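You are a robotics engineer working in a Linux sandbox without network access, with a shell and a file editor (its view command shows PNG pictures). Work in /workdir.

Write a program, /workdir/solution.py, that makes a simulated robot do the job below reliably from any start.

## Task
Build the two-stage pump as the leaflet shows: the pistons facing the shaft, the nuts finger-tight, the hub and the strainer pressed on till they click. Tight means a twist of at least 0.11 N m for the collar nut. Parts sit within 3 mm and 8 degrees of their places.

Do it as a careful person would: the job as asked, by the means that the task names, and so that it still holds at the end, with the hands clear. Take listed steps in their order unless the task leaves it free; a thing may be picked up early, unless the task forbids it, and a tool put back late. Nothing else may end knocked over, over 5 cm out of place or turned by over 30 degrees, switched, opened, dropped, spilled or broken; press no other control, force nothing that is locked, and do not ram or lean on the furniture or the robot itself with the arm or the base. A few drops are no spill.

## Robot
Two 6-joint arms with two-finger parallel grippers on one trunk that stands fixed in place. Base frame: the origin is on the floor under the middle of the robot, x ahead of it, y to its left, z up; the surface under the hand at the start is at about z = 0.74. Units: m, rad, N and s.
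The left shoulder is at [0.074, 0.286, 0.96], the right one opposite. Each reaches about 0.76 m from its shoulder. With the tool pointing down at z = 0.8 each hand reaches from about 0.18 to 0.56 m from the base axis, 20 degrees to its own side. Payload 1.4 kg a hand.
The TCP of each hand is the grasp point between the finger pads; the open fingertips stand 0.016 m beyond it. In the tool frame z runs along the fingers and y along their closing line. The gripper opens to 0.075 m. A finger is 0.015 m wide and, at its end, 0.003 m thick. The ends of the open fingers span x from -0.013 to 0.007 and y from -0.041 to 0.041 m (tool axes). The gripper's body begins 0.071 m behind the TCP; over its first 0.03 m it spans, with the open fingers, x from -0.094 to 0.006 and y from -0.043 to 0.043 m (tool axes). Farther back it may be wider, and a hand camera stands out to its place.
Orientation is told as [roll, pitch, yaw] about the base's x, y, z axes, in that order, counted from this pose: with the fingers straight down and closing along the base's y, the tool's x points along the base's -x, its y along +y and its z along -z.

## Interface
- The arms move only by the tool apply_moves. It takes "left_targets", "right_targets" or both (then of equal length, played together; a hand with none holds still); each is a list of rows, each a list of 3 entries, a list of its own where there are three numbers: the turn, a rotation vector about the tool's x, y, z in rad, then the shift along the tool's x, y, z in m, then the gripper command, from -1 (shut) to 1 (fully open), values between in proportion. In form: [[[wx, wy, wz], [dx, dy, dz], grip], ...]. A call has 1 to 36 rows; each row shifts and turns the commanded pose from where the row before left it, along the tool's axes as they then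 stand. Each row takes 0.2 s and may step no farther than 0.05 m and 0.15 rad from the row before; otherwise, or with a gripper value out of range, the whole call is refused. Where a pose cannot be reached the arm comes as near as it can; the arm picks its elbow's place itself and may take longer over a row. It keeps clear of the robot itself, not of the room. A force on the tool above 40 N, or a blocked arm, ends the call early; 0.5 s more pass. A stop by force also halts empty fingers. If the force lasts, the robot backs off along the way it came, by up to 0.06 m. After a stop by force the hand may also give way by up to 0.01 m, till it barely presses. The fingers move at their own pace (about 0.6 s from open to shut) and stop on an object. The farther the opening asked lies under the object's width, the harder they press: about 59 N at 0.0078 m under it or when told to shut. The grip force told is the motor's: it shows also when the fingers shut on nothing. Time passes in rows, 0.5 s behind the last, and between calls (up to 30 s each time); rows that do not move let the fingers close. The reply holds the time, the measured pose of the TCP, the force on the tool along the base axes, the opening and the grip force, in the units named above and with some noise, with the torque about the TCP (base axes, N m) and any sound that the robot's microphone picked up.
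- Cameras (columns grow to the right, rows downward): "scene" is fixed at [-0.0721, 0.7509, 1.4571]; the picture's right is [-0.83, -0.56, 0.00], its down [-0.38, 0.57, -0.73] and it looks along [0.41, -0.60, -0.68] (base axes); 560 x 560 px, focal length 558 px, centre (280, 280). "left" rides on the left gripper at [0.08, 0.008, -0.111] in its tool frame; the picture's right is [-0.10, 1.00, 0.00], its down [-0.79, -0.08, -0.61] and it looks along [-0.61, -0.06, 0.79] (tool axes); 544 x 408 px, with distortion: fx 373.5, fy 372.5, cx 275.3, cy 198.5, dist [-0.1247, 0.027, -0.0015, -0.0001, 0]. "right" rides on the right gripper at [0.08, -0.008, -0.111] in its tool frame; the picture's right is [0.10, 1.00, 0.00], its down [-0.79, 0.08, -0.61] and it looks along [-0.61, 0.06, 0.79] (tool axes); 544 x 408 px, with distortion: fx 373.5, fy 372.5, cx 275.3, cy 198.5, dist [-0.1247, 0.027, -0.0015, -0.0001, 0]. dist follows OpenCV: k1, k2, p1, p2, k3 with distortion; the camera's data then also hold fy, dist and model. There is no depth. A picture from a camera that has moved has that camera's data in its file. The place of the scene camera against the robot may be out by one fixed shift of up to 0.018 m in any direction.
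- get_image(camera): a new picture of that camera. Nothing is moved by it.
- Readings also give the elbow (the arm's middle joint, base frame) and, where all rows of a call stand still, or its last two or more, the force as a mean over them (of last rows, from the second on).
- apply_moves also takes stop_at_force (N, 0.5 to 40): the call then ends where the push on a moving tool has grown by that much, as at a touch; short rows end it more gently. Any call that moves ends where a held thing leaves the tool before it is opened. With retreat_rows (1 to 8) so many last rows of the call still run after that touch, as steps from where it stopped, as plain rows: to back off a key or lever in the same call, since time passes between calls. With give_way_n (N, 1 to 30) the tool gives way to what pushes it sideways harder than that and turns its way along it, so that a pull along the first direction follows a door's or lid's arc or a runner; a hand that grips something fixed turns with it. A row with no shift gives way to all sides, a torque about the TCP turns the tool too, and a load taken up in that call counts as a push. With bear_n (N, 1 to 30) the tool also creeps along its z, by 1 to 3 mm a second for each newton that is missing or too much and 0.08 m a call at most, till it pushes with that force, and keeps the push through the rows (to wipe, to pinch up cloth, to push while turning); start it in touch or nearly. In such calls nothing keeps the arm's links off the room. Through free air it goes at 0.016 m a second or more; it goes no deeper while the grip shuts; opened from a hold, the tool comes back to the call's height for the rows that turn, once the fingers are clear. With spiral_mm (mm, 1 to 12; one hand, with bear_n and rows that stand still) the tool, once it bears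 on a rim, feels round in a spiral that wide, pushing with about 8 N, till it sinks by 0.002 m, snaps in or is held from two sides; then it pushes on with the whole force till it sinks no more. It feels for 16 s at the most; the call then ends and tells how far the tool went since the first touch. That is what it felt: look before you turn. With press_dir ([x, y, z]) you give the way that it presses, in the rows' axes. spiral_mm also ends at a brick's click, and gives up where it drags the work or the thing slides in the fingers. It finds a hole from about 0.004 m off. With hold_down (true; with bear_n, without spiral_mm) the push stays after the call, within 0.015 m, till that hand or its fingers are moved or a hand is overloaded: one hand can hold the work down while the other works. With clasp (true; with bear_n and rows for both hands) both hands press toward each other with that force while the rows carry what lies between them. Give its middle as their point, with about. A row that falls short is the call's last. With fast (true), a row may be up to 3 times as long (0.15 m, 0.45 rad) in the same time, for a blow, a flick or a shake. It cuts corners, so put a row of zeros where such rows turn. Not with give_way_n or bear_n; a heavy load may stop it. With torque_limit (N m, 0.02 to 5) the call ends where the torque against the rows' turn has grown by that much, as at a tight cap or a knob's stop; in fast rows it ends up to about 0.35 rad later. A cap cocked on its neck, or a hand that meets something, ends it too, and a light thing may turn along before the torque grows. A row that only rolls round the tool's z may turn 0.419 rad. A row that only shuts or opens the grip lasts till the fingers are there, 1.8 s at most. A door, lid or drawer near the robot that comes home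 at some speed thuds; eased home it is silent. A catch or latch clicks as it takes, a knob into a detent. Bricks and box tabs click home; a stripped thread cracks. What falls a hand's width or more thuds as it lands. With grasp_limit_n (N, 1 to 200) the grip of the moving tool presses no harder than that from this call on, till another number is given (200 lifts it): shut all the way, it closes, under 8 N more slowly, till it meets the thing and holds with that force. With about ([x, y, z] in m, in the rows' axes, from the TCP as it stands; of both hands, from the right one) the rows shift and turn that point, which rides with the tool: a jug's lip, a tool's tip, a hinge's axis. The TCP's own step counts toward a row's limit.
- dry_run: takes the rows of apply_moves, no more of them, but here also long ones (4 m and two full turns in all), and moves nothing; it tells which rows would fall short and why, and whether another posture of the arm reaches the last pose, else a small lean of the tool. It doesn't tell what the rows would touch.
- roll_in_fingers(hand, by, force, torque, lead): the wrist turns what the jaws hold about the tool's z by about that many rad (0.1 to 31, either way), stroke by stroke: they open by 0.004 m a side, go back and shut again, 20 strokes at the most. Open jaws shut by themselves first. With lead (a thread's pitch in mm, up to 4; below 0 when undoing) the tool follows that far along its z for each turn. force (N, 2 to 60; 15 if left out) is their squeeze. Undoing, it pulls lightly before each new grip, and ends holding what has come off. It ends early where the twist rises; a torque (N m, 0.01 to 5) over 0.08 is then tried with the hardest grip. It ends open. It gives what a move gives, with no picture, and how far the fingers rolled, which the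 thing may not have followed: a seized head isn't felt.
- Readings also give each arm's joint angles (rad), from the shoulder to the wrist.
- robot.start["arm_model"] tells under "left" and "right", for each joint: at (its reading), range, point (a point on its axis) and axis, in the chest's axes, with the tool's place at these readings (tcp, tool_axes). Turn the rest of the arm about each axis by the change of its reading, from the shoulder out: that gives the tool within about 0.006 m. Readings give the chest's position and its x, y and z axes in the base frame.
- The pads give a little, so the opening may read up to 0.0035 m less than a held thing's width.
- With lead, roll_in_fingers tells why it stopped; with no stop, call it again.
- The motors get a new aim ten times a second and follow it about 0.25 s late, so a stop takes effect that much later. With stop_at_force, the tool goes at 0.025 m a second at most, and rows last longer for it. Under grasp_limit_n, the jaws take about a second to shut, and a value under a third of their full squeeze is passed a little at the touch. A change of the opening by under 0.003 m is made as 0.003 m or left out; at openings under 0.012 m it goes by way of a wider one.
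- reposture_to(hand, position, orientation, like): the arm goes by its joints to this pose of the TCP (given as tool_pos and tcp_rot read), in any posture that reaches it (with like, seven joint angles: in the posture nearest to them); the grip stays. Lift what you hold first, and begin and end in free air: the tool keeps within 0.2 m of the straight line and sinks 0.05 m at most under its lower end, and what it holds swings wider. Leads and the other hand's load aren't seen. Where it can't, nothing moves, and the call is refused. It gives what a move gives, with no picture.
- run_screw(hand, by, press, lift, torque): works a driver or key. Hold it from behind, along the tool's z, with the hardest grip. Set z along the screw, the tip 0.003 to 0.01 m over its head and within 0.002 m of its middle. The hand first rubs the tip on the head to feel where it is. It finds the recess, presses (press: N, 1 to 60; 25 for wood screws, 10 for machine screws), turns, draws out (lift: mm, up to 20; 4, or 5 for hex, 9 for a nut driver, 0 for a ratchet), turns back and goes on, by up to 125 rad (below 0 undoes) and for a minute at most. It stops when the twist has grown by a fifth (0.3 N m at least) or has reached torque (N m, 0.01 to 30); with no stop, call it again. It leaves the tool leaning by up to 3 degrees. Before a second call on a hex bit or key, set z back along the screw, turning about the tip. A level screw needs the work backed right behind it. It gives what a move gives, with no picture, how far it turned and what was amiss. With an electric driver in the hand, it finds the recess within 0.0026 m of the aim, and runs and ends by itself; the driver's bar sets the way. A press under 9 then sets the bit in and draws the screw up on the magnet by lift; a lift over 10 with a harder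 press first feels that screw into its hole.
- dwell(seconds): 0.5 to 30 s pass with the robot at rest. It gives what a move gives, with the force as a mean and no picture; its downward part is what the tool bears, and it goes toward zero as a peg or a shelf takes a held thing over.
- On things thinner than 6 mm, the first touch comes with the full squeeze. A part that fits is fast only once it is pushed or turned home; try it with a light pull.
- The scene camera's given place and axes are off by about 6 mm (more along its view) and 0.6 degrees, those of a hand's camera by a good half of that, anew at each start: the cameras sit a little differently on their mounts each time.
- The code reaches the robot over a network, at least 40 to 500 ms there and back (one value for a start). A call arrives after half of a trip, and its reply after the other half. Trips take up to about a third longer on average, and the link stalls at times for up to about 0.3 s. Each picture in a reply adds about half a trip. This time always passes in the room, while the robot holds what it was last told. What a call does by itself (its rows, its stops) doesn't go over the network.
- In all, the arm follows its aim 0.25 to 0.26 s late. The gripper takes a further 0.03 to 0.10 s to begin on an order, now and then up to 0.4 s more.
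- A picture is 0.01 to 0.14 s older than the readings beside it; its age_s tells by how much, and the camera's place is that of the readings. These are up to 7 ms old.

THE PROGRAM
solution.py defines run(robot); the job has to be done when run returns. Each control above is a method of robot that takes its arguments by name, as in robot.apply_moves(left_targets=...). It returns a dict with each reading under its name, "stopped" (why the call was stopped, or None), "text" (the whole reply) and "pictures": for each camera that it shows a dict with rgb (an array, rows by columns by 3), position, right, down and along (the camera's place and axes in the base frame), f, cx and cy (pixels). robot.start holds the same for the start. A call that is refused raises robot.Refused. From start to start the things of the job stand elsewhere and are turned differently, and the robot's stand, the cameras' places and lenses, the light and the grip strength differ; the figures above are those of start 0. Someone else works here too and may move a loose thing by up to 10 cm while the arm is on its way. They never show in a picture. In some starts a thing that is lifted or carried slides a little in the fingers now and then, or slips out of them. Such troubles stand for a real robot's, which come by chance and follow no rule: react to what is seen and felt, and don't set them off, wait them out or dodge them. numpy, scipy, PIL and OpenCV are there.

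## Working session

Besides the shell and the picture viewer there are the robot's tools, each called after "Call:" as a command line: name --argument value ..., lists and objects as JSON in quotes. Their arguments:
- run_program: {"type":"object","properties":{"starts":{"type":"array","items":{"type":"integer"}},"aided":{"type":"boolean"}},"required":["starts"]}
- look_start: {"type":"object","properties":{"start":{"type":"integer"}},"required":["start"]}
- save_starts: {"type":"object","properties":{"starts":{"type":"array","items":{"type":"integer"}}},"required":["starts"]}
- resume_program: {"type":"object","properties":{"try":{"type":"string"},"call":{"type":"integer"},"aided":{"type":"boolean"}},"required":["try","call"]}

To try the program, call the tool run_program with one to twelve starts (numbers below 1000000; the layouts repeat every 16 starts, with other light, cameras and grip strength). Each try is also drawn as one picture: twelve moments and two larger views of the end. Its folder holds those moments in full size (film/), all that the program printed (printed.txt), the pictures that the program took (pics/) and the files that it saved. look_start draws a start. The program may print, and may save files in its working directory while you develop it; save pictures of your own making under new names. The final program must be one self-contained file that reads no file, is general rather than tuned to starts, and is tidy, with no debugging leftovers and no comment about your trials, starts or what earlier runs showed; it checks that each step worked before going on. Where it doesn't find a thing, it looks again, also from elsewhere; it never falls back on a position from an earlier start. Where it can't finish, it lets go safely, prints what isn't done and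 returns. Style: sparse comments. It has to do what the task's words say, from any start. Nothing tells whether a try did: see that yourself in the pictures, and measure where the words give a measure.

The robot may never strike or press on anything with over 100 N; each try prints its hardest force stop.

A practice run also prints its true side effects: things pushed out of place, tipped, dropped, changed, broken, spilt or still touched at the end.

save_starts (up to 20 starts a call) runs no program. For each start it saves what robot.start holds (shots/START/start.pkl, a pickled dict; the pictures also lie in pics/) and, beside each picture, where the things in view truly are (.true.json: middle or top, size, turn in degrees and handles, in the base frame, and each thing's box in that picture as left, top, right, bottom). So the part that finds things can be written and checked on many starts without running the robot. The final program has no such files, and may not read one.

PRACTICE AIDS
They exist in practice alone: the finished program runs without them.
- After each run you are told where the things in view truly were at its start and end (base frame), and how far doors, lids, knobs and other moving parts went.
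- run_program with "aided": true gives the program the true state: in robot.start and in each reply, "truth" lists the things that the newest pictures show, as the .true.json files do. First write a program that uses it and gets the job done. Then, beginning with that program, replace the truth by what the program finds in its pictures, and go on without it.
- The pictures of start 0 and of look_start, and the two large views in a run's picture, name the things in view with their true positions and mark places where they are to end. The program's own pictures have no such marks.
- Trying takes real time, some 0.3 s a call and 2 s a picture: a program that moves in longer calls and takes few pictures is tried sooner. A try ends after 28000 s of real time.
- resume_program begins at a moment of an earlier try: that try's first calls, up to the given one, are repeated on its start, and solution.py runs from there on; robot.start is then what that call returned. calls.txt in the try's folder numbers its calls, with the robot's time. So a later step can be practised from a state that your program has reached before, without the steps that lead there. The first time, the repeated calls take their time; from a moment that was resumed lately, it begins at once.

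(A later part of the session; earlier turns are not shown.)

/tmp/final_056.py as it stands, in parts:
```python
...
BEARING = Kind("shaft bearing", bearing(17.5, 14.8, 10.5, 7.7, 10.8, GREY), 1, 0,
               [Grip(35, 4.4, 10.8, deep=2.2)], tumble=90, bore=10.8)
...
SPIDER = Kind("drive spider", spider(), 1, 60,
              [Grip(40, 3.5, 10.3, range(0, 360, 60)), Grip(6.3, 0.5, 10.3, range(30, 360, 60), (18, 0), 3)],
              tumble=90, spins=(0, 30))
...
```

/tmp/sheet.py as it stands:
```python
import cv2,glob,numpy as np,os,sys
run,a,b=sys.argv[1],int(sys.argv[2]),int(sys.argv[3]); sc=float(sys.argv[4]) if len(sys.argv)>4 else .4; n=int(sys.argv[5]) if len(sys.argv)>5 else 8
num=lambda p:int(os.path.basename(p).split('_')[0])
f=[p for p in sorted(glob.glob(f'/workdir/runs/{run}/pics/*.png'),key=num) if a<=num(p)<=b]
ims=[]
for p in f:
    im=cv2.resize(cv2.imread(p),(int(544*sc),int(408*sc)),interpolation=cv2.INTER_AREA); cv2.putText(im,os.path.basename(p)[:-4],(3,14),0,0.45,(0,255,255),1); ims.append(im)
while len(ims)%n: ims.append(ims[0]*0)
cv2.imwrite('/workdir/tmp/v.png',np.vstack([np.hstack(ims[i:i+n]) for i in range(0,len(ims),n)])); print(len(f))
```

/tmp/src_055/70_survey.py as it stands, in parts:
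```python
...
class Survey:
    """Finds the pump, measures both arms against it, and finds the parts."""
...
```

```bash
cd /workdir; cat src/55_detect.py
```

```text
# ---------------------------------------------------------------- finding parts in a picture

EDGE_SAMPLES, TINT_SAMPLES, TILE = 56, 12, 24
SHIFTS = np.mgrid[-12:13:2, -12:13:2].reshape(2, -1).T


def spaced(weights, count):
    total = np.cumsum(weights)
    return np.searchsorted(total, (np.arange(count) + 0.5) * total[-1] / count)


@functools.cache
def looks(kind, rest, elevation):
    """Poses of a resting part at many turns, with the edges and tints that a camera on the -x side sees of each."""
    shape, pose = kind.shape, kind.rests[rest]
    period = 2 * math.pi if rest else 0 if kind is PLATE else kind.period
    step = 0.0055 if period < math.pi else 0.004 if (kind, rest) == (SHAFT, 1) else 0.008
    count = int(period * max(shape.radius, 0.02) / step) + 1
    rows = []
    for yaw in np.arange(count) * period / count:
        placed = flat(yaw=yaw) @ pose
        middle = carry(placed, shape.middle)
        eye = carry(inv(placed), middle + 0.27 * rot(Y * elevation * DEG) @ -X)
        edges = shape.outline(eye)
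        length = norm(np.cross(shape.tangents[edges], unit(eye - shape.points[edges])))
        edges = edges[spaced(shape.weights[edges] ** 2 * length, EDGE_SAMPLES)]
        tints = shape.true_colours(eye, placed[2, :3])
        tints = tints if len(tints) else np.array([0])
        tints = tints[spaced(np.bincount(shape.patches[tints])[shape.patches[tints]] ** -0.7, TINT_SAMPLES)]
        points = carry(placed, np.vstack([shape.points[edges], shape.spots[tints]])) - middle
        rows.append((shifted(placed, -middle), middle[2], points, shape.tangents[edges] @ placed[:3, :3].T,
                     shape.colours[tints]))
    return [np.array(column) for column in zip(*rows)]


def glare(kind):
    """The polished shaft mirrors the mat, so less of its outline shows."""
    return 0.06 * (kind is SHAFT)


def unexplained(view, known):
    """The picture's layers without the edges of the known solids."""
    layers = view.layers()
    marks = np.zeros((8, *layers.shape[1:]), np.uint8)
    for shape, pose in known:
        _, _, pixels, normals, _ = view.edges(shape, pose)
        marks[layer_of(normals), pixels[:, 1].round().astype(int), pixels[:, 0].round().astype(int)] = 1
    marks = np.array([cv2.dilate(mark, np.ones((7, 7))) for mark in marks]) > 0
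    marks = marks | np.roll(marks, 1, 0) | np.roll(marks, -1, 0)
    layers[:8][marks] = np.minimum(layers[:8][marks], 0.15)
    layers[8:] -= 1
    return layers


def suspects(view, wanted, known, area, level=TABLE):
    """Rough poses about that level, with scores, at which the wanted (kind, rest) pairs match the picture."""
    if view.pose[2, 3] < level + 0.05:
        return []
    view = view.shrunk(np.clip((view.pose[2, 3] - level) / 0.26, 0.35, 1))
    layers, eye, border = unexplained(view, known), view.pose[:3, 3], 16
    busy = cv2.blur((layers[:8].max(0) > 0.6).astype(np.float32), (2 * TILE, 2 * TILE)) > 0.05
    layers = np.pad(layers.astype(np.float32), ((0, 0), (border, border), (border, border)))
    strides = np.array([1, layers.shape[2]])
    weights = np.float32([1 / EDGE_SAMPLES] * EDGE_SAMPLES + [0.3 / TINT_SAMPLES] * TINT_SAMPLES)
    tiles = np.mgrid[TILE // 2:busy.shape[1]:TILE, TILE // 2:busy.shape[0]:TILE].reshape(2, -1).T
    found = []
    for tile, spot in zip(tiles, view.on_level(tiles, level + 0.012)):
        ray = unit(spot - eye)
        if not busy[tile[1], tile[0]] or norm(spot - eye) > 0.43 or not area(spot):
            continue
        bearing = flat(yaw=math.atan2(ray[1], ray[0]))
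        sets = [looks(kind, rest, 8 * round(math.asin(-ray[2]) / DEG / 8)) for kind, rest in wanted]
        poses, heights, points, tangents, tints = (np.concatenate(column) for column in zip(*sets))
        heights = heights + level + 0.003
        points = carry(bearing, points) + (eye + ray * ((heights - eye[2]) / ray[2])[:, None])[:, None]
        pixels, normals, _ = view.normals(points[:, :EDGE_SAMPLES], carry(bearing, tangents))
        pixels = np.concatenate([pixels, view.pixels(points[:, EDGE_SAMPLES:])], 1)
        seen = view.shows(pixels, 0)
        cells = np.round(pixels + border).astype(int) @ strides + np.c_[layer_of(normals), tints] * layers[0].size
        cells = np.where(seen, cells, 0)
        scores = np.vstack([np.einsum("ij,ijk->ik", weights * seen[some],
                                      layers.take(cells[some, :, None] + SHIFTS @ strides, mode="clip"))
                            for some in batches(len(cells))])
        scores /= np.maximum(seen @ weights / weights.sum(), 0.7)[:, None]
        first = 0
        for (kind, rest), one in zip(wanted, sets):
            own = scores[first:first + len(one[0])]
            k, shift = np.unravel_index(own.argmax(), own.shape)
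            if own[k, shift] > (0.28 if (kind, rest) == (SHAFT, 0) else 0.38 - glare(kind)):
                middle = view.on_level(tile + SHIFTS[shift], heights[first + k])[0]
                found.append((own[k, shift], kind, rest, shifted(bearing @ poses[first + k], middle)))
            first += len(own)
    kept = []
    for suspect in sorted(found, key=lambda row: -row[0]):
        score, kind, rest, pose = suspect
        middle = carry(pose, kind.shape.middle)
        near = [other for other in kept if norm(carry(other[3], other[1].shape.middle) - middle) < 0.014]
        odd = rest >= kind.usual
        if odd and (sum(other[2] >= other[1].usual for other in kept) > 11
                    or sum(other[1] is kind for other in near) > 3):
            continue
        if not any(other[1:3] == (kind, rest) or other[0] > score + 0.15 for other in near):
            kept.append(suspect)
    return kept


def tint_match(view, kind, pose, others):
    """How well the part's faces show their colours. The worst face counts; of a nut, whose top glints, the best."""
    shape = kind.shape
    index = shape.true_colours(carry(inv(pose), view.pose[:3, 3]), pose[2, :3])
    index = index[view.clear(carry(pose, shape.spots[index] + shape.spot_normals[index] * 1.5 * MM), others)]
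    columns, rows = view.pixels(carry(pose, shape.spots[index])).T.round().astype(int)
    shown = view.tints[shape.colours[index] - WARM, rows % view.rgb.shape[0], columns % view.rgb.shape[1]]
    patches = shape.patches[index]
    scores = [(shown[patches == patch].sum() + 3) / ((patches == patch).sum() + 3) for patch in set(patches)]
    return (max if kind is NUT else min)(scores, default=1)


def mat_around(view, scene, part):
    """How much of the bare table around a part looks like the mat, which isn't so for the leaflet's drawings."""
    radius = max(part.kind.radius, part.kind.height / 2) + 8 * MM
    ring = part.middle * [1, 1, 0] + np.c_[polar(radius, turns(10)), [TABLE] * 36]
    ring = ring[scene.floor.grown(6)[scene.floor.cells(ring)] < TABLE + MM]
    columns, rows = view.pixels(ring[view.clear(ring, scene.fixed() + [part.solid])]).T.round().astype(int)
    return (1 - view.tints[:, rows, columns].sum(0)).mean() if len(rows) > 5 else 1


def refit(view, kind, pose, others, spread):
    """Fits a resting part whose place is known to about `spread` mm. A lying one may be rolled or end for end."""
    about = frame(carry(pose, kind.shape.middle))
    far = 2.6 * spread * MM * view.focal[0] / norm(about[:3, 3] - view.pose[:3, 3])
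    reaches = [reach for reach in (12, 7, 4) if reach < far] + [3, 2]
    if tilt_of(pose) < LEVEL:
        sigma = sizes((spread, spread, 2), (0, 0, 6 if kind.period and kind is not PLATE else 0))
        return Fit([(view, kind.shape, pose, others)], about, sigma, reaches)
    sigma = sizes((spread, spread, 3), 6)
    variants = [pose @ flat(yaw=spin) for spin in turns(72 if kind is SHAFT else 360)]
    if kind is STRAINER and abs(pose[2, 2]) < 0.3:
        variants.append(turned(pose, Z * math.pi, carry(pose, Z * 32.8 * MM)))
    fits = [Fit([(view, kind.shape, one, others)], about, sigma, [max(reaches[0], 6), *reaches[1:]])
            for one in variants]
    best, variant = max(zip(fits, variants), key=lambda pair: pair[0].quality)
    best.move = best.move @ variant @ inv(pose)
    for _ in range(2 if best.quality > 0.22 else 0):
        fit = best_fit([(view, kind.shape, best.move @ pose, others)], about, sigma, (4, 3, 2),
                       scatter(sizes(1.5, 3), 7))
        gain, fit.move = fit.quality - best.quality, fit.move @ best.move
        best = fit
        if gain < 0.03:
            break
    return best


def spin_scores(view, marks, poses, others):
    """How much of the marks is seen in the picture, for each of their poses."""
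    scores = []
    for pose in poses:
        _, _, pixels, normals, weight = view.edges(marks, pose, others)
        offsets, strength = view.crossings(pixels, normals, 2) if len(weight) else (np.zeros((0, 1)), 0)
        scores.append(weight @ ((strength * np.exp(-0.5 * offsets ** 2)).max(1) - 0.15))
    return np.array(scores)


def spin_shaft(view, part, others):
    """Turns the shaft's model, tooth by tooth, till its eccentric lies on that in the pictures."""
    poses = [part.pose @ flat(yaw=k * SHAFT.period) for k in range(10)]
    scores = 0.6 * part.spins + spin_scores(view, SHAFT.shape, poses, others)
    note("  throw", scores - scores.max())  #dbg
    part.pose, part.spins = poses[scores.argmax()], np.roll(scores, -scores.argmax())


def spin_plate(view, part, others):
    """Turns the port plate's model till its holes lie on those in the pictures."""
    yaws, level = np.arange(120) * 3 * DEG, part.pose @ flat(yaw=-yaw_of(part.pose))
    others = others + [(PLATE_BOSS, part.pose)]
    part.spins = 0.7 * part.spins + spin_scores(view, PLATE_HOLES, [level @ flat(yaw=yaw) for yaw in yaws], others)
    pose = level @ flat(yaw=yaws[part.spins.argmax()])
    part.pose = Fit([(view, PLATE_HOLES, pose, others)], pose, sizes(0, (0, 0, 2)), (3, 2)).move @ pose


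def candidates(view, scene, floor_for):
    """Kinds and rough poses for the loose parts in a picture."""
    eye, kinds = view.pose[:3, 3], [kind for kind in KINDS if len(scene.fitted(kind)) < kind.count]
    astray = [(kind, rest) for kind in kinds if kind in scene.astray for rest in range(len(kind.rests))]
    usual = [(kind, rest) for kind in kinds for rest in range(kind.usual)]
    found = suspects(view, usual, scene.fixed(), scene.in_reach)
    if astray:
        known = scene.solids([part for part in scene.loose()
                              if part.kind in scene.astray and not (part.upright and part.belief > 3)])
        found += suspects(view, astray, known, scene.in_reach)
        heights = scene.floor.grown(15)
        for level in TABLE + np.array([0.045, 0.08]):
            found += suspects(view, astray, known, lambda spot: heights[scene.floor.cells(spot)] > level - 0.02, level)
    for _, kind, _, rough in found:
        roughs = [rough] + [rough @ flat(-3 * MM, yaw=math.pi)] * bool(kind is PISTON and tilt_of(rough) < LEVEL)
        yield from ((kind, pose) for rough in roughs for pose in scene.footings(kind, rough, eye, floor_for(kind)))
    for part in scene.loose():
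        if not part.upright and norm(part.middle - eye) < 0.36 and view.shows(view.pixels(part.middle[None])).all():
            yield part.kind, part.pose


def sightings(view, scene):
    """The loose parts that a picture shows, the surest first."""
    known, found, eye, floor_for = scene.fixed(), [], view.pose[:3, 3], functools.cache(scene.floor_for)
    for kind, placed in candidates(view, scene, floor_for):
        fit = refit(view, kind, placed, known, 2)
        if tilt_of(placed) > LEVEL and fit.quality > 0.25:
            pose = fit.move @ placed
            bedded = floor_for(kind).bed(pose, kind.cloud, eye - carry(pose, kind.shape.middle))
            if norm(bedded[:3, 3] - pose[:3, 3]) > 3 * MM:
                fit, placed = refit(view, kind, bedded, known, 2), bedded
        part = Part(kind, fit.move @ placed, view.time)
        part.lift, part.range = fit.state[2], norm(part.middle - eye)
        match = min(fit.quality, fit.weakest + 0.12) + glare(kind)
        part.belief = (match - 0.25) * math.sqrt(min(fit.count, 500)) / 5
        if tilt_of(placed) > LEVEL:
            afloat = -floor_for(kind).rise(part.pose[None], kind.cloud, 1.5)[0]
            part.belief *= 0.9 * (not part.upright) * np.clip(1.6 - afloat / (8 * MM), 0.3, 1)
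            shown = view.shows(view.pixels(carry(part.pose, kind.cloud))).mean()
            part.belief *= min(0.2 + 3 * mat_around(view, scene, part), 1) * min(shown / 0.8, 1) ** 2
        if part.belief > 0.25:
            part.belief *= min(1, 1.4 * tint_match(view, kind, part.pose, known)) ** 2
            found += [part] * bool(part.belief > 0.25)
    kept = []
    for part in sorted(found, key=lambda part: -part.belief):
        cloud = carry(part.pose, part.kind.cloud)
        outlines = [cv2.convexHull(view.pixels(carry(other.pose, other.kind.shape.hull)).astype(np.float32))
                    for other in kept if other.kind is not BOARD or part.kind is BOARD or part.middle[2] < TABLE + 0.02]
        samples = view.pixels(cloud[::max(1, len(cloud) // 40)]).tolist()
        covered = [any(cv2.pointPolygonTest(outline, sample, False) > 0 for outline in outlines) for sample in samples]
        if np.mean(covered) < 0.45:
            kept.append(part)
    return kept


def take_stock(view, scene, close=False):
    """Updates the loose parts by a picture; a close one is trusted over what was known. Returns those it shows."""
    seen, shifts = [], []
    for part in scene.guesses:
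        part.advance(view.time)
    for new in sightings(view, scene):
        new.pose = shifted(new.pose, -Z * new.lift * new.upright)
        twins = [part for part in scene.guesses if part.kind is new.kind and part not in seen and not part.fitted
                 and norm(part.middle - new.middle) < 0.018 and abs(part.pose[:3, 2] @ new.pose[:3, 2]) > 0.9
                 and part.upright == new.upright]
        part = twins[0] if twins else new
        if twins:
            shifts += [new.middle - part.middle] * bool(new.upright and new.range < 0.3)
            if new.range < part.range or close and new.range < 0.3:
                spin = yaw_of(inv(new.pose) @ part.pose) * new.upright
                rest = wrap(spin, part.kind.period) if part.kind.period and part.kind is not PLATE else 0
                part.pose = new.pose @ flat(yaw=spin - rest)
                part.range, part.time = new.range, new.time
            part.belief, part.lift = part.belief + new.belief, new.lift
        else:
            scene.guesses.append(new)
        part.belief = min(part.belief, scene.trust(part))
        if part.kind is PLATE:
            new.spins = part.spins
            spin_plate(view, new, scene.fixed())
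            part.spins, part.pose = new.spins, part.pose @ flat(yaw=yaw_of(inv(part.pose) @ new.pose))
        seen.append(part)
    for part in [part for part in scene.guesses if not part.fitted and part not in seen]:
        if close and shifts and norm(part.middle - view.tool[:3, 3]) < 0.16 and not scene.by_pump(part):
            part.pose = shifted(part.pose, np.median(shifts, 0) * [1, 1, 0])
        others = scene.solids([part] + [other for other in scene.parts if other not in seen and not other.fitted
                                        and norm(other.middle - part.middle) < 0.02])
        near = norm(part.middle - view.pose[:3, 3]) < 0.36
        if near and view.clear(carry(part.pose, part.kind.crown), others).mean() > 0.85:
            if refit(view, part.kind, part.pose, others, 3).quality < 0.35 - glare(part.kind):
                part.belief = part.belief * 0.4 - 0.3
    scene.sort_out()
    return seen
```

```bash
cd /workdir; cat src/70_survey.py | sed -n 95,280p; sed -n 1,75p src/25_parts.py
```

```text
        quality, pose = max(fits, key=lambda pair: pair[0])
        note("first sight", arm.side, quality, untwist(pose))  #dbg
        if quality < 0.47:
            return False
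        if self.scene.pump is None:
            self.scene.pump = flat(*pose[:2, 3], TABLE, yaw_of(pose))
        fit = Fit([(view, HOUSING, pose, ())], frame(view.tool[:3, 3]), sizes(10, 3), (3, 2))
        arm.chain.learn(view.joints, view.reading, self.scene.pump @ inv(fit.move @ pose) @ view.tool, fit.info)
        return True

    def measure_arm(self, arm):
        rounds = [(0, 0.96, 0.15, 0), (-45, 0.89, 0.45, 0.1), (-90, 0.95, 0.1, -0.12), (-50, 0.9, -0.1, 0.12),
                  (-5, 0.89, 0.4, -0.12), (40, 0.97, 0.35, 0.15), (90, 0.9, 0.2, -0.05), (35, 0.9, 0.0, -0.12)]
        for stance in rounds:
            middle = (0.45, 0.04) if self.scene.pump is None else self.scene.pump[:2, 3]
            view = self.peek(arm, np.r_[middle, 0.78], *stance)
            if not view:
                continue
            self.views.append(copy.copy(view))
            if not arm.chain.sightings:
                self.first_sight(arm, view)
                continue
            fit = best_fit([(view, HOUSING, self.scene.pump, ())], frame(view.tool[:3, 3]), sizes(10, 2),
                           (12, 8, 5, 3, 2), scatter(sizes(3, 1), 8), 0.55)
            note("pump", arm.side, fit.quality, fit.state * 1e3)  #dbg
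            if fit.quality > 0.45:
                arm.adjust(view, fit)
        if len(arm.chain.sightings) < 4:
            raise Failure("the pump housing can't be found")

    def centre_on_robot(self):
        """Moves the pump in the model to where it leaves the shoulders at their given places."""
        given = np.array([arm.chain.shoulder for arm in self.arms])
        found = np.array([carry(arm.chain.base, arm.chain.shoulder) for arm in self.arms])
        turn = wrap(math.atan2(*np.diff(given, axis=0)[0, 1::-1]) - math.atan2(*np.diff(found, axis=0)[0, 1::-1]))
        move = flat(*given.mean(0)[:2], 0, turn) @ flat(*-found.mean(0)[:2])
        self.scene.pump = move @ self.scene.pump
        for arm in self.arms:
            arm.chain.rebase(move)
            arm.offset = np.eye(4)

    def worth(self, view, spots, tall=0.0):
        """How well a view shows each of the spots, with a part of that height on it."""
        rays = view.pose[:3, 3] - spots
        seen = view.shows(view.pixels(spots + 0.02 * np.array([X, Y, -X, -Y, 2 * Z])[:, None])).all(0)
        seen &= view.clear(spots, [(HOUSING, self.scene.pump)])
        seen = seen * np.where(view.shows(view.pixels(spots + Z * tall * 0.8)), 1, 0.25)
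        return seen * np.minimum(1, (0.31 / norm(rays)) ** 2 * unit(rays)[:, 2] / 0.8) * (norm(rays) < 0.4)

    def viewpoints(self, spots, need):
        """Arms and tool poses that show each of the spots as well as it needs."""
        options, worth = [], []
        tall = max((kind.height for kind in self.scene.missing()), default=0) if self.round else 0
        for arm in self.arms:
            poses = np.array([frame(np.r_[arm.chain.shoulder[:2] + polar(radius, heading), 0.91],
                                    leaning(heading, yaw * DEG, outward))
                              for heading in (np.arange(-90, 91, 15) + 6 * self.round % 15) * DEG
                              for radius in (0.2, 0.27, 0.34, 0.41, 0.48)
                              for yaw in np.arange(-80, 81, 40) + 17 * self.round % 40 - 17
                              for outward in (-0.25, 0, 0.25)])
            view = copy.copy(arm.sight)
            poses = poses[self.blanket.rise(poses, hand_cloud(0), MARGIN) < -0.01]
            for pose in poses[strain(arm, poses, self.blanket) < 0.9]:
                view.pose = pose @ arm.mount
                options.append((arm, pose))
                worth.append(self.worth(view, spots, tall))
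        worth, chosen = np.array(worth), []
        while (gain := np.minimum(worth, need).sum(1)).max() > 0.012 * len(spots):
            chosen.append(options[gain.argmax()])
            need = np.maximum(need - worth[gain.argmax()], 0)
            worth[gain.argmax()] = 0
        note("views", len(chosen), need.mean(), (need > 0.3).mean())  #dbg
        return sorted(chosen, key=lambda option: -heading_of(option[0], option[1][:, 3]) * option[0].chain.shoulder[1])

    def locate(self, arm, view, shift=3, turn=1):
        """Corrects the tool's pose by the pump, if the view shows enough of it."""
        scene = self.scene
        marks = [(HOUSING, scene.pump)] + [part.solid for kind in (PLATE, CARRIER) for part in scene.fitted(kind)]
        if not view.shows(view.pixels(carry(scene.pump, HOUSING.points[::20]))).mean() > 0.15:
            return False
        others = self.nearby(arm, view)
        sights = [(view, shape, pose, [other for other in others if other[1] is not pose]) for shape, pose in marks]
        sigma = sizes(shift, turn)
        fit = best_fit(sights, frame(view.tool[:3, 3]), sigma, (9, 4, 2), scatter(sigma * 0.6, 4), 0.5)
        note("  pump", fit.quality, fit.count, fit.state * 1e3, fit.spread * 1e3)  #dbg
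        found = fit.quality > 0.42 and fit.weakest > 0.25 and fit.count > 60
        if found:
            arm.adjust(view, fit)
        show(view, "pump", sights)  #dbg
        return found

    def nearby(self, arm, view, without=()):
        """The solids that may hide something in this arm's view."""
        held = [(arm.load.kind.shape, view.tool @ arm.hold)] if arm.load and arm.load not in without else []
        return held + [solid for solid in self.scene.solids([arm.load, *without])
                       if norm(solid[1][:2, 3] - view.tool[:2, 3]) < 0.16 + solid[0].radius]

    def count(self, view):
        """Takes stock by a view, if there is one; gives the parts that it shows."""
        if not view:
            return []
        self.locate(view.arm, view)
        seen = take_stock(view, self.scene)
        show(view, "stock", [(view, *part.solid, ()) for part in self.scene.loose()])  #dbg
        return seen

    def close_up(self, part):
        arm = min(self.arms, key=lambda arm: norm(arm.chain.shoulder - part.middle))
        return self.peek(arm, part.middle, 0, 0.9)

    def tour(self, spots, need, done):
        """Looks over the spots, and closely at whatever may be a lost part, till `done()` says that it is enough."""
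        chosen = self.viewpoints(spots, need)
        self.round += 1
        for arm in sorted(self.arms, key=lambda arm: -sum(owner is arm for owner, _ in chosen)):
            for pose in (pose for owner, pose in chosen if owner is arm and not done()):
                for part in self.count(self.visit(arm, pose)):
                    if part.kind in self.scene.astray and part in self.scene.parts and part.belief <= 0.8:
                        note("  lead", part.kind.name, part.belief, part.middle)  #dbg
                        self.count(self.close_up(part))
        return done()

    def spots(self, centre=(0.44, 0.03), span=(0.24, 0.53)):
        grid = np.mgrid[-span[0]:span[0]:0.025, -span[1]:span[1]:0.025].reshape(2, -1).T + centre
        grid = grid[np.array([self.scene.in_reach(spot) for spot in grid])]
        return np.c_[grid, self.scene.floor.heights[self.scene.floor.cells(grid)] + 0.012]

    def find_parts(self):
        scene, spots = self.scene, self.spots()
        need = np.full(len(spots), 0.75)
        while self.views:
            view = self.views.pop()
            view.arm.place(view)
            if len(self.views) % 2 and self.locate(view.arm, view):
                take_stock(view, scene)
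                need = np.maximum(need - self.worth(view, spots) * 0.7, 0)
        for attempt in range(3):
            scene.astray = set(scene.missing() if attempt > 1 else ())
            if self.tour(spots, need, lambda: not scene.missing()):
                break
            note("missing", [kind.name for kind in scene.missing()])  #dbg
            need = np.full(len(spots), 0.9)
        corners = np.vstack([carry(pose, shape.hull)[:, :2] for shape, pose in scene.solids()])
        scene.patch = ConvexHull(corners).equations

    def review(self, part):
        """Looks afresh at a part and what is around it."""
        spots = self.spots(part.middle[:2], (0.05, 0.05))
        for other in self.scene.loose():
            other.range = np.inf
        if len(spots):
            self.tour(spots, np.full(len(spots), 1.0), lambda: False)

    def search(self, kind, place):
        """Looks for a part that has gone: first around its last place, then everywhere."""
        def done():
            return kind not in self.scene.missing()

        self.scene.astray.add(kind)
        note("SEARCH", kind.name, place)  #dbg
        for spots in [self.spots(place[:2], (span, span)) for span in (0.08, 0.15)] + [self.spots()] * 2:
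            if done() or len(spots) and self.tour(spots, np.full(len(spots), 1.3), done):
                return
        if not self.scene.loose(kind):
            raise Failure(f"no {kind.name} can be found")

    def calibrate(self):
        for arm in self.arms:
            self.park(arm, self.blanket)
            self.measure_camera(arm)
        for arm in self.arms:
            self.measure_arm(arm)
        for _ in range(3):
            self.centre_on_robot()
        self.scene.sort_out()
        note("pump at", untwist(self.scene.pump), [arm.chain.errors * 1e3 for arm in self.arms])  #dbg
# ---------------------------------------------------------------- the parts and the hand (mm)

WARM, GREY = 8, 9
STUDS = [90 * DEG, 210 * DEG, 330 * DEG]
STUD_RING = 47


def rod(radius, z0, z1, chamfer, colour=None, **options):
    return [Prism(circle(radius), z0, z1 - chamfer, **options),
            Prism(circle(radius - chamfer), z1 - chamfer - 0.1, z1, colour, rims=(0, 1), sides=0)]


def gear():
    flank = [(10.5, 2.3), (15, 1.7), (17.6, 0.8)]
    tooth = [(radius, -width) for radius, width in flank] + flank[::-1]
    teeth = np.vstack([spun(tooth, k * math.pi / 5) for k in range(10)])
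    return [Prism(circle(5.9), 0, 11, rims=(0.5, 0)), Prism(teeth, 9.7, 23.4, GREY, rims=(0.5, 1), sides=0.4)]


def ridge(angle, radii, levels):
    """A radial jaw or leg; each level is its height and its half widths at the two radii."""
    points = [(radius, side * width, z) for z, *widths in levels for radius, width in zip(radii, widths)
              for side in (1, -1)]
    return Wedge(np.array(points) @ rot(Z * angle).T)


def housing():
    pieces = [Prism(box(-85, 85, -100, 100), 0, 10, GREY, rims=(0.4, 1)),
              Prism(box(-112, -80, -29.5, 29.5), 0, 10, GREY, rims=(0.4, 1)),
              Prism(around(circle(62), circle(19.2, (-87.6, 0))), 9, 45.8, GREY, rims=(0, 1)),
              hole(circle(7.2, (-88, 0)), 20, 45.8, rims=(0, 1))]
    for centre in ((0, 0), (0, -30)):
        pieces += [hole(circle(18.3, centre), 31.7, 45.8, rims=(0.5, 1)),
                   hole(circle(6.4, centre), 15, 31.7, rims=(0, 1))]
    pieces += [Prism(circle(3.5, polar(STUD_RING, angle)), 30, 95.2) for angle in STUDS]
    for side in (1, -1):
        pieces += [Prism(circle(6.5, (74.1 * side, y)), 9, 12.6, rims=(0, 0.5), sides=0) for y in (89.1, -89.1)]
        pieces.append(Prism(box(-12.3, 12.3, *sorted([50 * side, 84 * side])), 9, 26.5, rims=(0, 1)))
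    return pieces


def shaft():
    return gear() + [Prism(circle(11.3), 20, 41.6), Prism(circle(9.6, (1.5, 0)), 35, 55.3),
                     Prism(circle(7.45), 50, 87.6, GREY)] + rod(6, 80, 100, 1.5, GREY)


def port_plate():
    pieces = [Prism(circle(58), 0, 7, GREY, rims=(0.5, 1)), Prism(circle(18.4), 7, 17.6, WARM),
              hole(circle(11.8), 0, 17.6, rims=(0.5, 1)), hole(circle(6.45, (0, -30)), 0, 7, rims=(0.5, 1))]
    for angle in STUDS:
        pieces += [hole(circle(4.45, polar(STUD_RING, angle)), 0, 7, rims=(0.5, 1)),
                   Prism(circle(1.7, polar(37, angle)), 7, 12.5, rims=(0.3, 0.3), sides=0.3)]
    return pieces


def plate_holes():
    return [Prism(circle(6.45, (0, -30)), 5, 7, rims=(0, 1), sides=0)] + [
        Prism(circle(4.45, polar(STUD_RING, angle)), 5, 7, rims=(0, 1), sides=0) for angle in STUDS]


def bearing(outer, seal, race, bore, height, colour):
    return [Prism(circle(outer), 0, height, GREY, rims=(0.5, 1)),
            Prism(circle(seal), height - 1, height, colour, rims=(0, 1), sides=0),
            Prism(circle(race), height - 1, height, rims=(0, 1), sides=0), hole(circle(bore), 0, height, rims=(0.3, 1))]


def piston():
    across = rot(Y * math.pi / 2)
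    return [Prism(box(-15, 12, -12, 12), 0, 25.7, GREY),
            Prism(circle(6), -24.7, -14.5, pose=frame((0, 0, 17), across), rims=(1, 0.3)),
            Prism(hexagon(12), 11.5, 14.4, pose=frame((0, 0, 14.4), across), rims=(0.6, 1)),
            hole(circle(4.4), 0, 25.7), hole(circle(2.4, (-10, 0)), 0, 25.7)]


def carrier():
```

```bash
cd /workdir; python /tmp/sheet.py 062_start171 178 215 .6 4
```

```text
9
```

View /workdir/tmp/v.png

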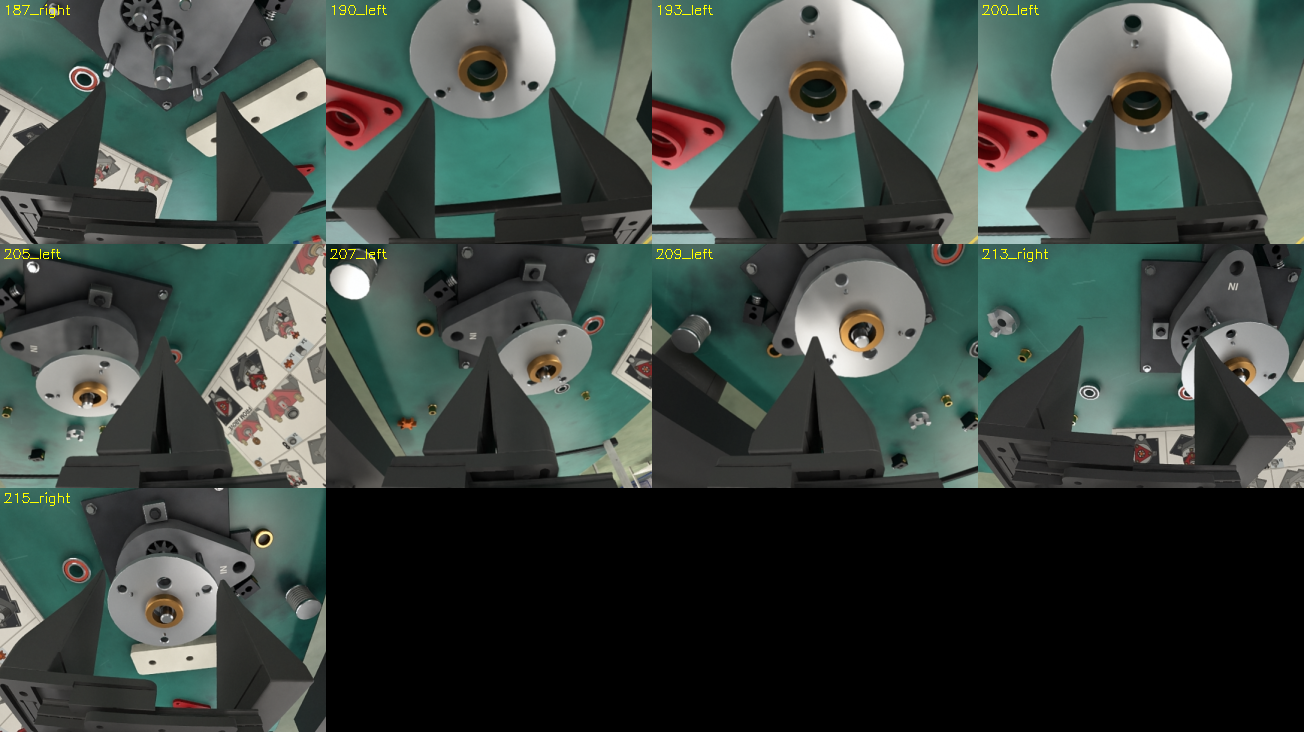

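```bash
cd /workdir
sed -n 1,75p src/70_survey.py; sed -n '/^class Fit/,$p' src/20_view.py; grep -n "def layers" -A22 src/20_view.py; grep -n "def edges" -A16 src/20_view.py; cat dev/drv_lost.py | head -30
```

```text
# ---------------------------------------------------------------- looking around

def heading_of(arm, point):
    away = np.asarray(point)[:2] - arm.chain.shoulder[:2]
    return math.atan2(away[1], away[0])


def gaze(arm, point, height, rotation):
    """The tool pose at that height from which the camera sees the point beside the fingertips."""
    ray, eye = rotation @ [-0.42, 0, 0.91], rotation @ arm.mount[:3, 3]
    return frame(point - ray * (point[2] - height - eye[2]) / ray[2] - eye, rotation)


def leaning(heading, yaw, outward, sideways=0.0):
    return rot(Z * heading) @ rot([sideways, -outward, 0]) @ rot(Z * yaw) @ DOWN


def scan_for_pump(view):
    """Likely poses of the pump housing, the best first."""
    offsets = np.mgrid[-0.16:0.16:0.004, -0.2:0.2:0.004].reshape(2, -1).T
    found, layers = [], view.layers()
    for yaw in np.arange(-20, 21, 5) * DEG:
        pose = flat(0.45, 0.04, TABLE, yaw)
        _, points, _, normals, _ = (column[::4] for column in view.edges(HOUSING, pose))
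        score = np.zeros(len(offsets))
        for some in batches(len(offsets)):
            pixels = view.pixels(points + np.pad(offsets[some], ((0, 0), (0, 1)))[:, None])
            cell = np.clip(np.round(pixels), 0, np.array(view.rgb.shape[1::-1]) - 1).astype(int)
            score[some] = (layers[layer_of(normals), cell[..., 1], cell[..., 0]] * view.shows(pixels)).mean(1)
        for _ in range(3):
            k = score.argmax()
            found.append((score[k], shifted(pose, np.r_[offsets[k], 0])))
            score[norm(offsets - offsets[k]) < 0.015] = -1
    return [pose for _, pose in sorted(found, key=lambda pair: -pair[0])[:10]]


class Survey:
    """Finds the pump, measures both arms against it, and finds the parts."""

    def __init__(self, arms, scene):
        self.arms, self.scene, self.views, self.round = arms, scene, [], 0
        self.blanket = Relief([slab(0.1, 0.7, -0.7, 0.7, 0.86), slab(0.66, 0.9, -0.7, 0.7, 0.95),
                               slab(0.71, 0.9, -0.7, 0.7, 1.05)], scene.ground)

    def cover(self):
        """Heights that also clear the parts whose places aren't known."""
        return self.blanket if self.scene.pump is None else Relief(self.scene.skins(()), self.blanket)

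    def park(self, arm, relief):
        heading = math.copysign(55 * DEG, arm.chain.shoulder[1])
        pose = frame(np.r_[arm.chain.shoulder[:2] + polar(0.27, heading), 0.96], leaning(heading, 0, 0.1))
        if norm(arm.pose[:3, 3] - pose[:3, 3]) > 0.03:
            arm.travel(pose, relief)

    def make_way(self, arm, relief):
        for other in self.arms:
            if other is not arm:
                self.park(other, relief)

    def visit(self, arm, pose):
        """The view from a tool pose, or None if the arm can't get there."""
        for known in (False, True)[:1 + bool(self.scene.parts)]:
            with contextlib.suppress(Trouble):
                relief = self.scene.relief() if known else self.cover()
                self.make_way(arm, relief)
                arm.travel(pose, relief)
                return arm.look()
        return None

    def peek(self, arm, point, yaw, height, outward=0.0, sideways=0.0):
        poses = np.array([gaze(arm, point, height, leaning(heading_of(arm, point), yaw * DEG, outward + more, sideways))
                          for more in np.arange(0, 0.5, 0.05)])
        able = np.flatnonzero(arm.chain.solve(poses)[1] > 0.05)
        return self.visit(arm, poses[able[0]]) if len(able) else None

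class Fit:
    """The pose at which some shapes lie on the edges of the pictures.

    Each sight is (view, shape, pose, others). All poses are moved alike: by `move`, a twist in the frame `about`
    whose expected size is `sigma`.
    """

    def __init__(self, sights, about, sigma, reaches=(6, 3, 2), start=None):
        sigma = np.maximum(sigma, 1e-7)
        prior = np.diag(sigma ** -2.0)
        state = np.zeros(6) if start is None else np.array(start, float)
        self.quality, self.weakest, self.count, self.info = 0.0, 0.0, 0.0, np.zeros((6, 6))
        for reach in reaches:
            rows = [row for row in (self._rows(sight, about, state, reach) for sight in sights) if row]
            if not rows:
                break
            jacobian, offsets, strength, weight, normals = (np.concatenate(column) for column in zip(*rows))
            step = np.zeros(6)
            for blur in np.geomspace(reach * 0.55, max(0.6, reach * 0.2), 7):
                pull = strength * np.exp(-0.5 * ((offsets - (jacobian @ step)[:, None]) / blur) ** 2)
                total = pull.sum(1)
                aim = (pull * offsets).sum(1) / (total + 1e-9)
                trust = weight * total / (total + 0.25) / (1.5 + blur) ** 2
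                self.info = jacobian.T @ (jacobian * trust[:, None])
                step = np.linalg.solve(self.info + prior, jacobian.T @ (trust * aim) - prior @ state)
            state = state + step
            match = (strength * np.exp(-0.5 * (offsets - (jacobian @ step)[:, None]) ** 2 / 0.9 ** 2)).max(1)
            self.count = weight.sum()
            self.quality = (weight * match).sum() / (self.count + 5)
            shares = weight * (polar(1.0, np.arange(6) * math.pi / 6) @ normals.T) ** 4
            self.weakest = (shares @ match / (shares.sum(1) + 2)).min()
        self.state = state
        self.spread = np.sqrt(np.diag(np.linalg.inv(self.info + prior)))  #dbg
        self.move = about @ twist(state) @ inv(about)

    @staticmethod
    def _rows(sight, about, state, reach):
        view, shape, pose, others = sight
        moved = about @ twist(state)
        move = moved @ inv(about)
        _, points, pixels, normals, weight = view.edges(shape, move @ pose, others)
        if len(points) == 0:
            return None
        axes = about[:3, :3].T
        nudges = [np.broadcast_to(axis, points.shape) for axis in axes]
        nudges += [np.cross(axis, points - moved[:3, 3]) for axis in axes]
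        jacobian = np.stack([((view.pixels(points + 1e-5 * nudge) - pixels) * normals).sum(1) * 1e5
                             for nudge in nudges], 1)
        return (jacobian, *view.crossings(pixels, normals, reach), weight, normals)


def layer_of(normals):
    return np.round(np.arctan2(normals[..., 1], normals[..., 0]) * 8 / math.pi).astype(int) % 8


def best_fit(sights, about, sigma, reaches, starts, enough=1.0):
    best = None
    for start in starts:
        fit = Fit(sights, about, sigma, reaches, start)
        if best is None or fit.quality > best.quality:
            best = fit
        if best.quality > enough:
            break
    return best


def scatter(sigma, count):
    return np.vstack([np.zeros(6), np.random.default_rng(0).normal(0, sigma, (count - 1, 6))])


def sizes(shift, turn):
    return np.r_[np.broadcast_to(shift, 3) * MM, np.broadcast_to(turn, 3) * DEG]
50:    def layers(self):
51-        """How much of an edge lies near each pixel, for eight directions of its normal; then WARM and GREY."""
52-        gx, gy = self.slopes
53-        xx, xy, yy = (cv2.transform(product, np.full((1, 3), 1 / 3)) for product in (gx * gx, gx * gy, gy * gy))
54-        edges = []
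55-        for cos, sin in polar(1.0, np.arange(8) * math.pi / 8).tolist():
56-            across = xx * cos ** 2 + xy * (2 * cos * sin) + yy * sin ** 2
57-            edge = cv2.dilate((across / (xx + yy + 1e-6)) ** 3 * across / (across + 36), np.ones((3, 3)))
58-            edges.append(cv2.GaussianBlur(edge, (0, 0), 0.9))
59-        return np.concatenate([np.array(edges) - 0.5 * np.roll(edges, 4, 0), self.tints]) * ~self.blocked
60-
61-    def pixels(self, points):
62-        local = (points - self.pose[:3, 3]) @ self.pose[:3, :3]
63-        x, y = np.moveaxis(np.clip(local[..., :2] / np.maximum(local[..., 2:], 1e-3), -1.3, 1.3), -1, 0)
64-        k1, k2, p1, p2, k3 = self.dist
65-        r2 = x * x + y * y
66-        gain = 1 + r2 * (k1 + r2 * (k2 + r2 * k3))
67-        return np.stack([x * gain + 2 * p1 * x * y + p2 * (r2 + 2 * x * x),
68-                         y * gain + p1 * (r2 + 2 * y * y) + 2 * p2 * x * y], -1) * self.focal + self.centre
69-
70-    def on_level(self, pixels, height):
71-        matrix = np.array([[self.focal[0], 0, self.centre[0]], [0, self.focal[1], self.centre[1]], [0, 0, 1]])
72-        plain = cv2.undistortPoints(np.array(pixels, float).reshape(-1, 1, 2), matrix, self.dist)[:, 0]
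96:    def edges(self, shape, pose, others=()):
97-        """Visible edge samples of a shape: their indices, places, pixels, normals in the picture and weights."""
98-        index = shape.outline(carry(inv(pose), self.pose[:3, 3]))
99-        index = index[self.clear(carry(pose, shape.points[index] + shape.away[index] * 1.3 * MM), others)]
100-        points = carry(pose, shape.points[index])
101-        pixels, normals, length = self.normals(points, shape.tangents[index] @ pose[:3, :3].T)
102-        length = np.minimum(length * norm(points - self.pose[:3, 3]) / self.focal[0], 1)
103-        return index, points, pixels, normals, shape.weights[index] * length
104-
105-    def crossings(self, pixels, normals, reach):
106-        """Offsets and strengths of the picture's edges that lie across each normal."""
107-        offsets = np.arange(-reach - 0.5, reach + 0.6, 0.5)
108-        grid = (pixels[:, None] + normals[:, None] * offsets[:, None]).astype(np.float32)
109-        gx, gy = (cv2.remap(slope, grid, None, cv2.INTER_LINEAR) for slope in self.slopes)
110-        across = ((gx * normals[:, :1, None] + gy * normals[:, 1:, None]) ** 2).mean(2)
111-        power = np.sqrt(across)
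112-        left, middle, right = power[:, :-2], power[:, 1:-1], power[:, 2:]
def dbg_build(self):
    REC.n=389
    for arm in self.arms:
        arm._take(REC.start); arm.command=arm.reading; arm.grip=grip_for(arm.opening) if arm.opening>0.01 else -1.0
    part=self.scene.loose(PISTON)[0]
    arm=self.arms[0]
    part.pose=flat(0.449,0.025,0.88)
    self.scene.lose(part); arm.rise(0.05); self.survey.search(part.kind,part.middle)
    for kind in STEPS[self.done:STOP]:
        self.gather()
        self.persist(self.step,kind); save_state(self,str(self.done))
Job.build=dbg_build
```

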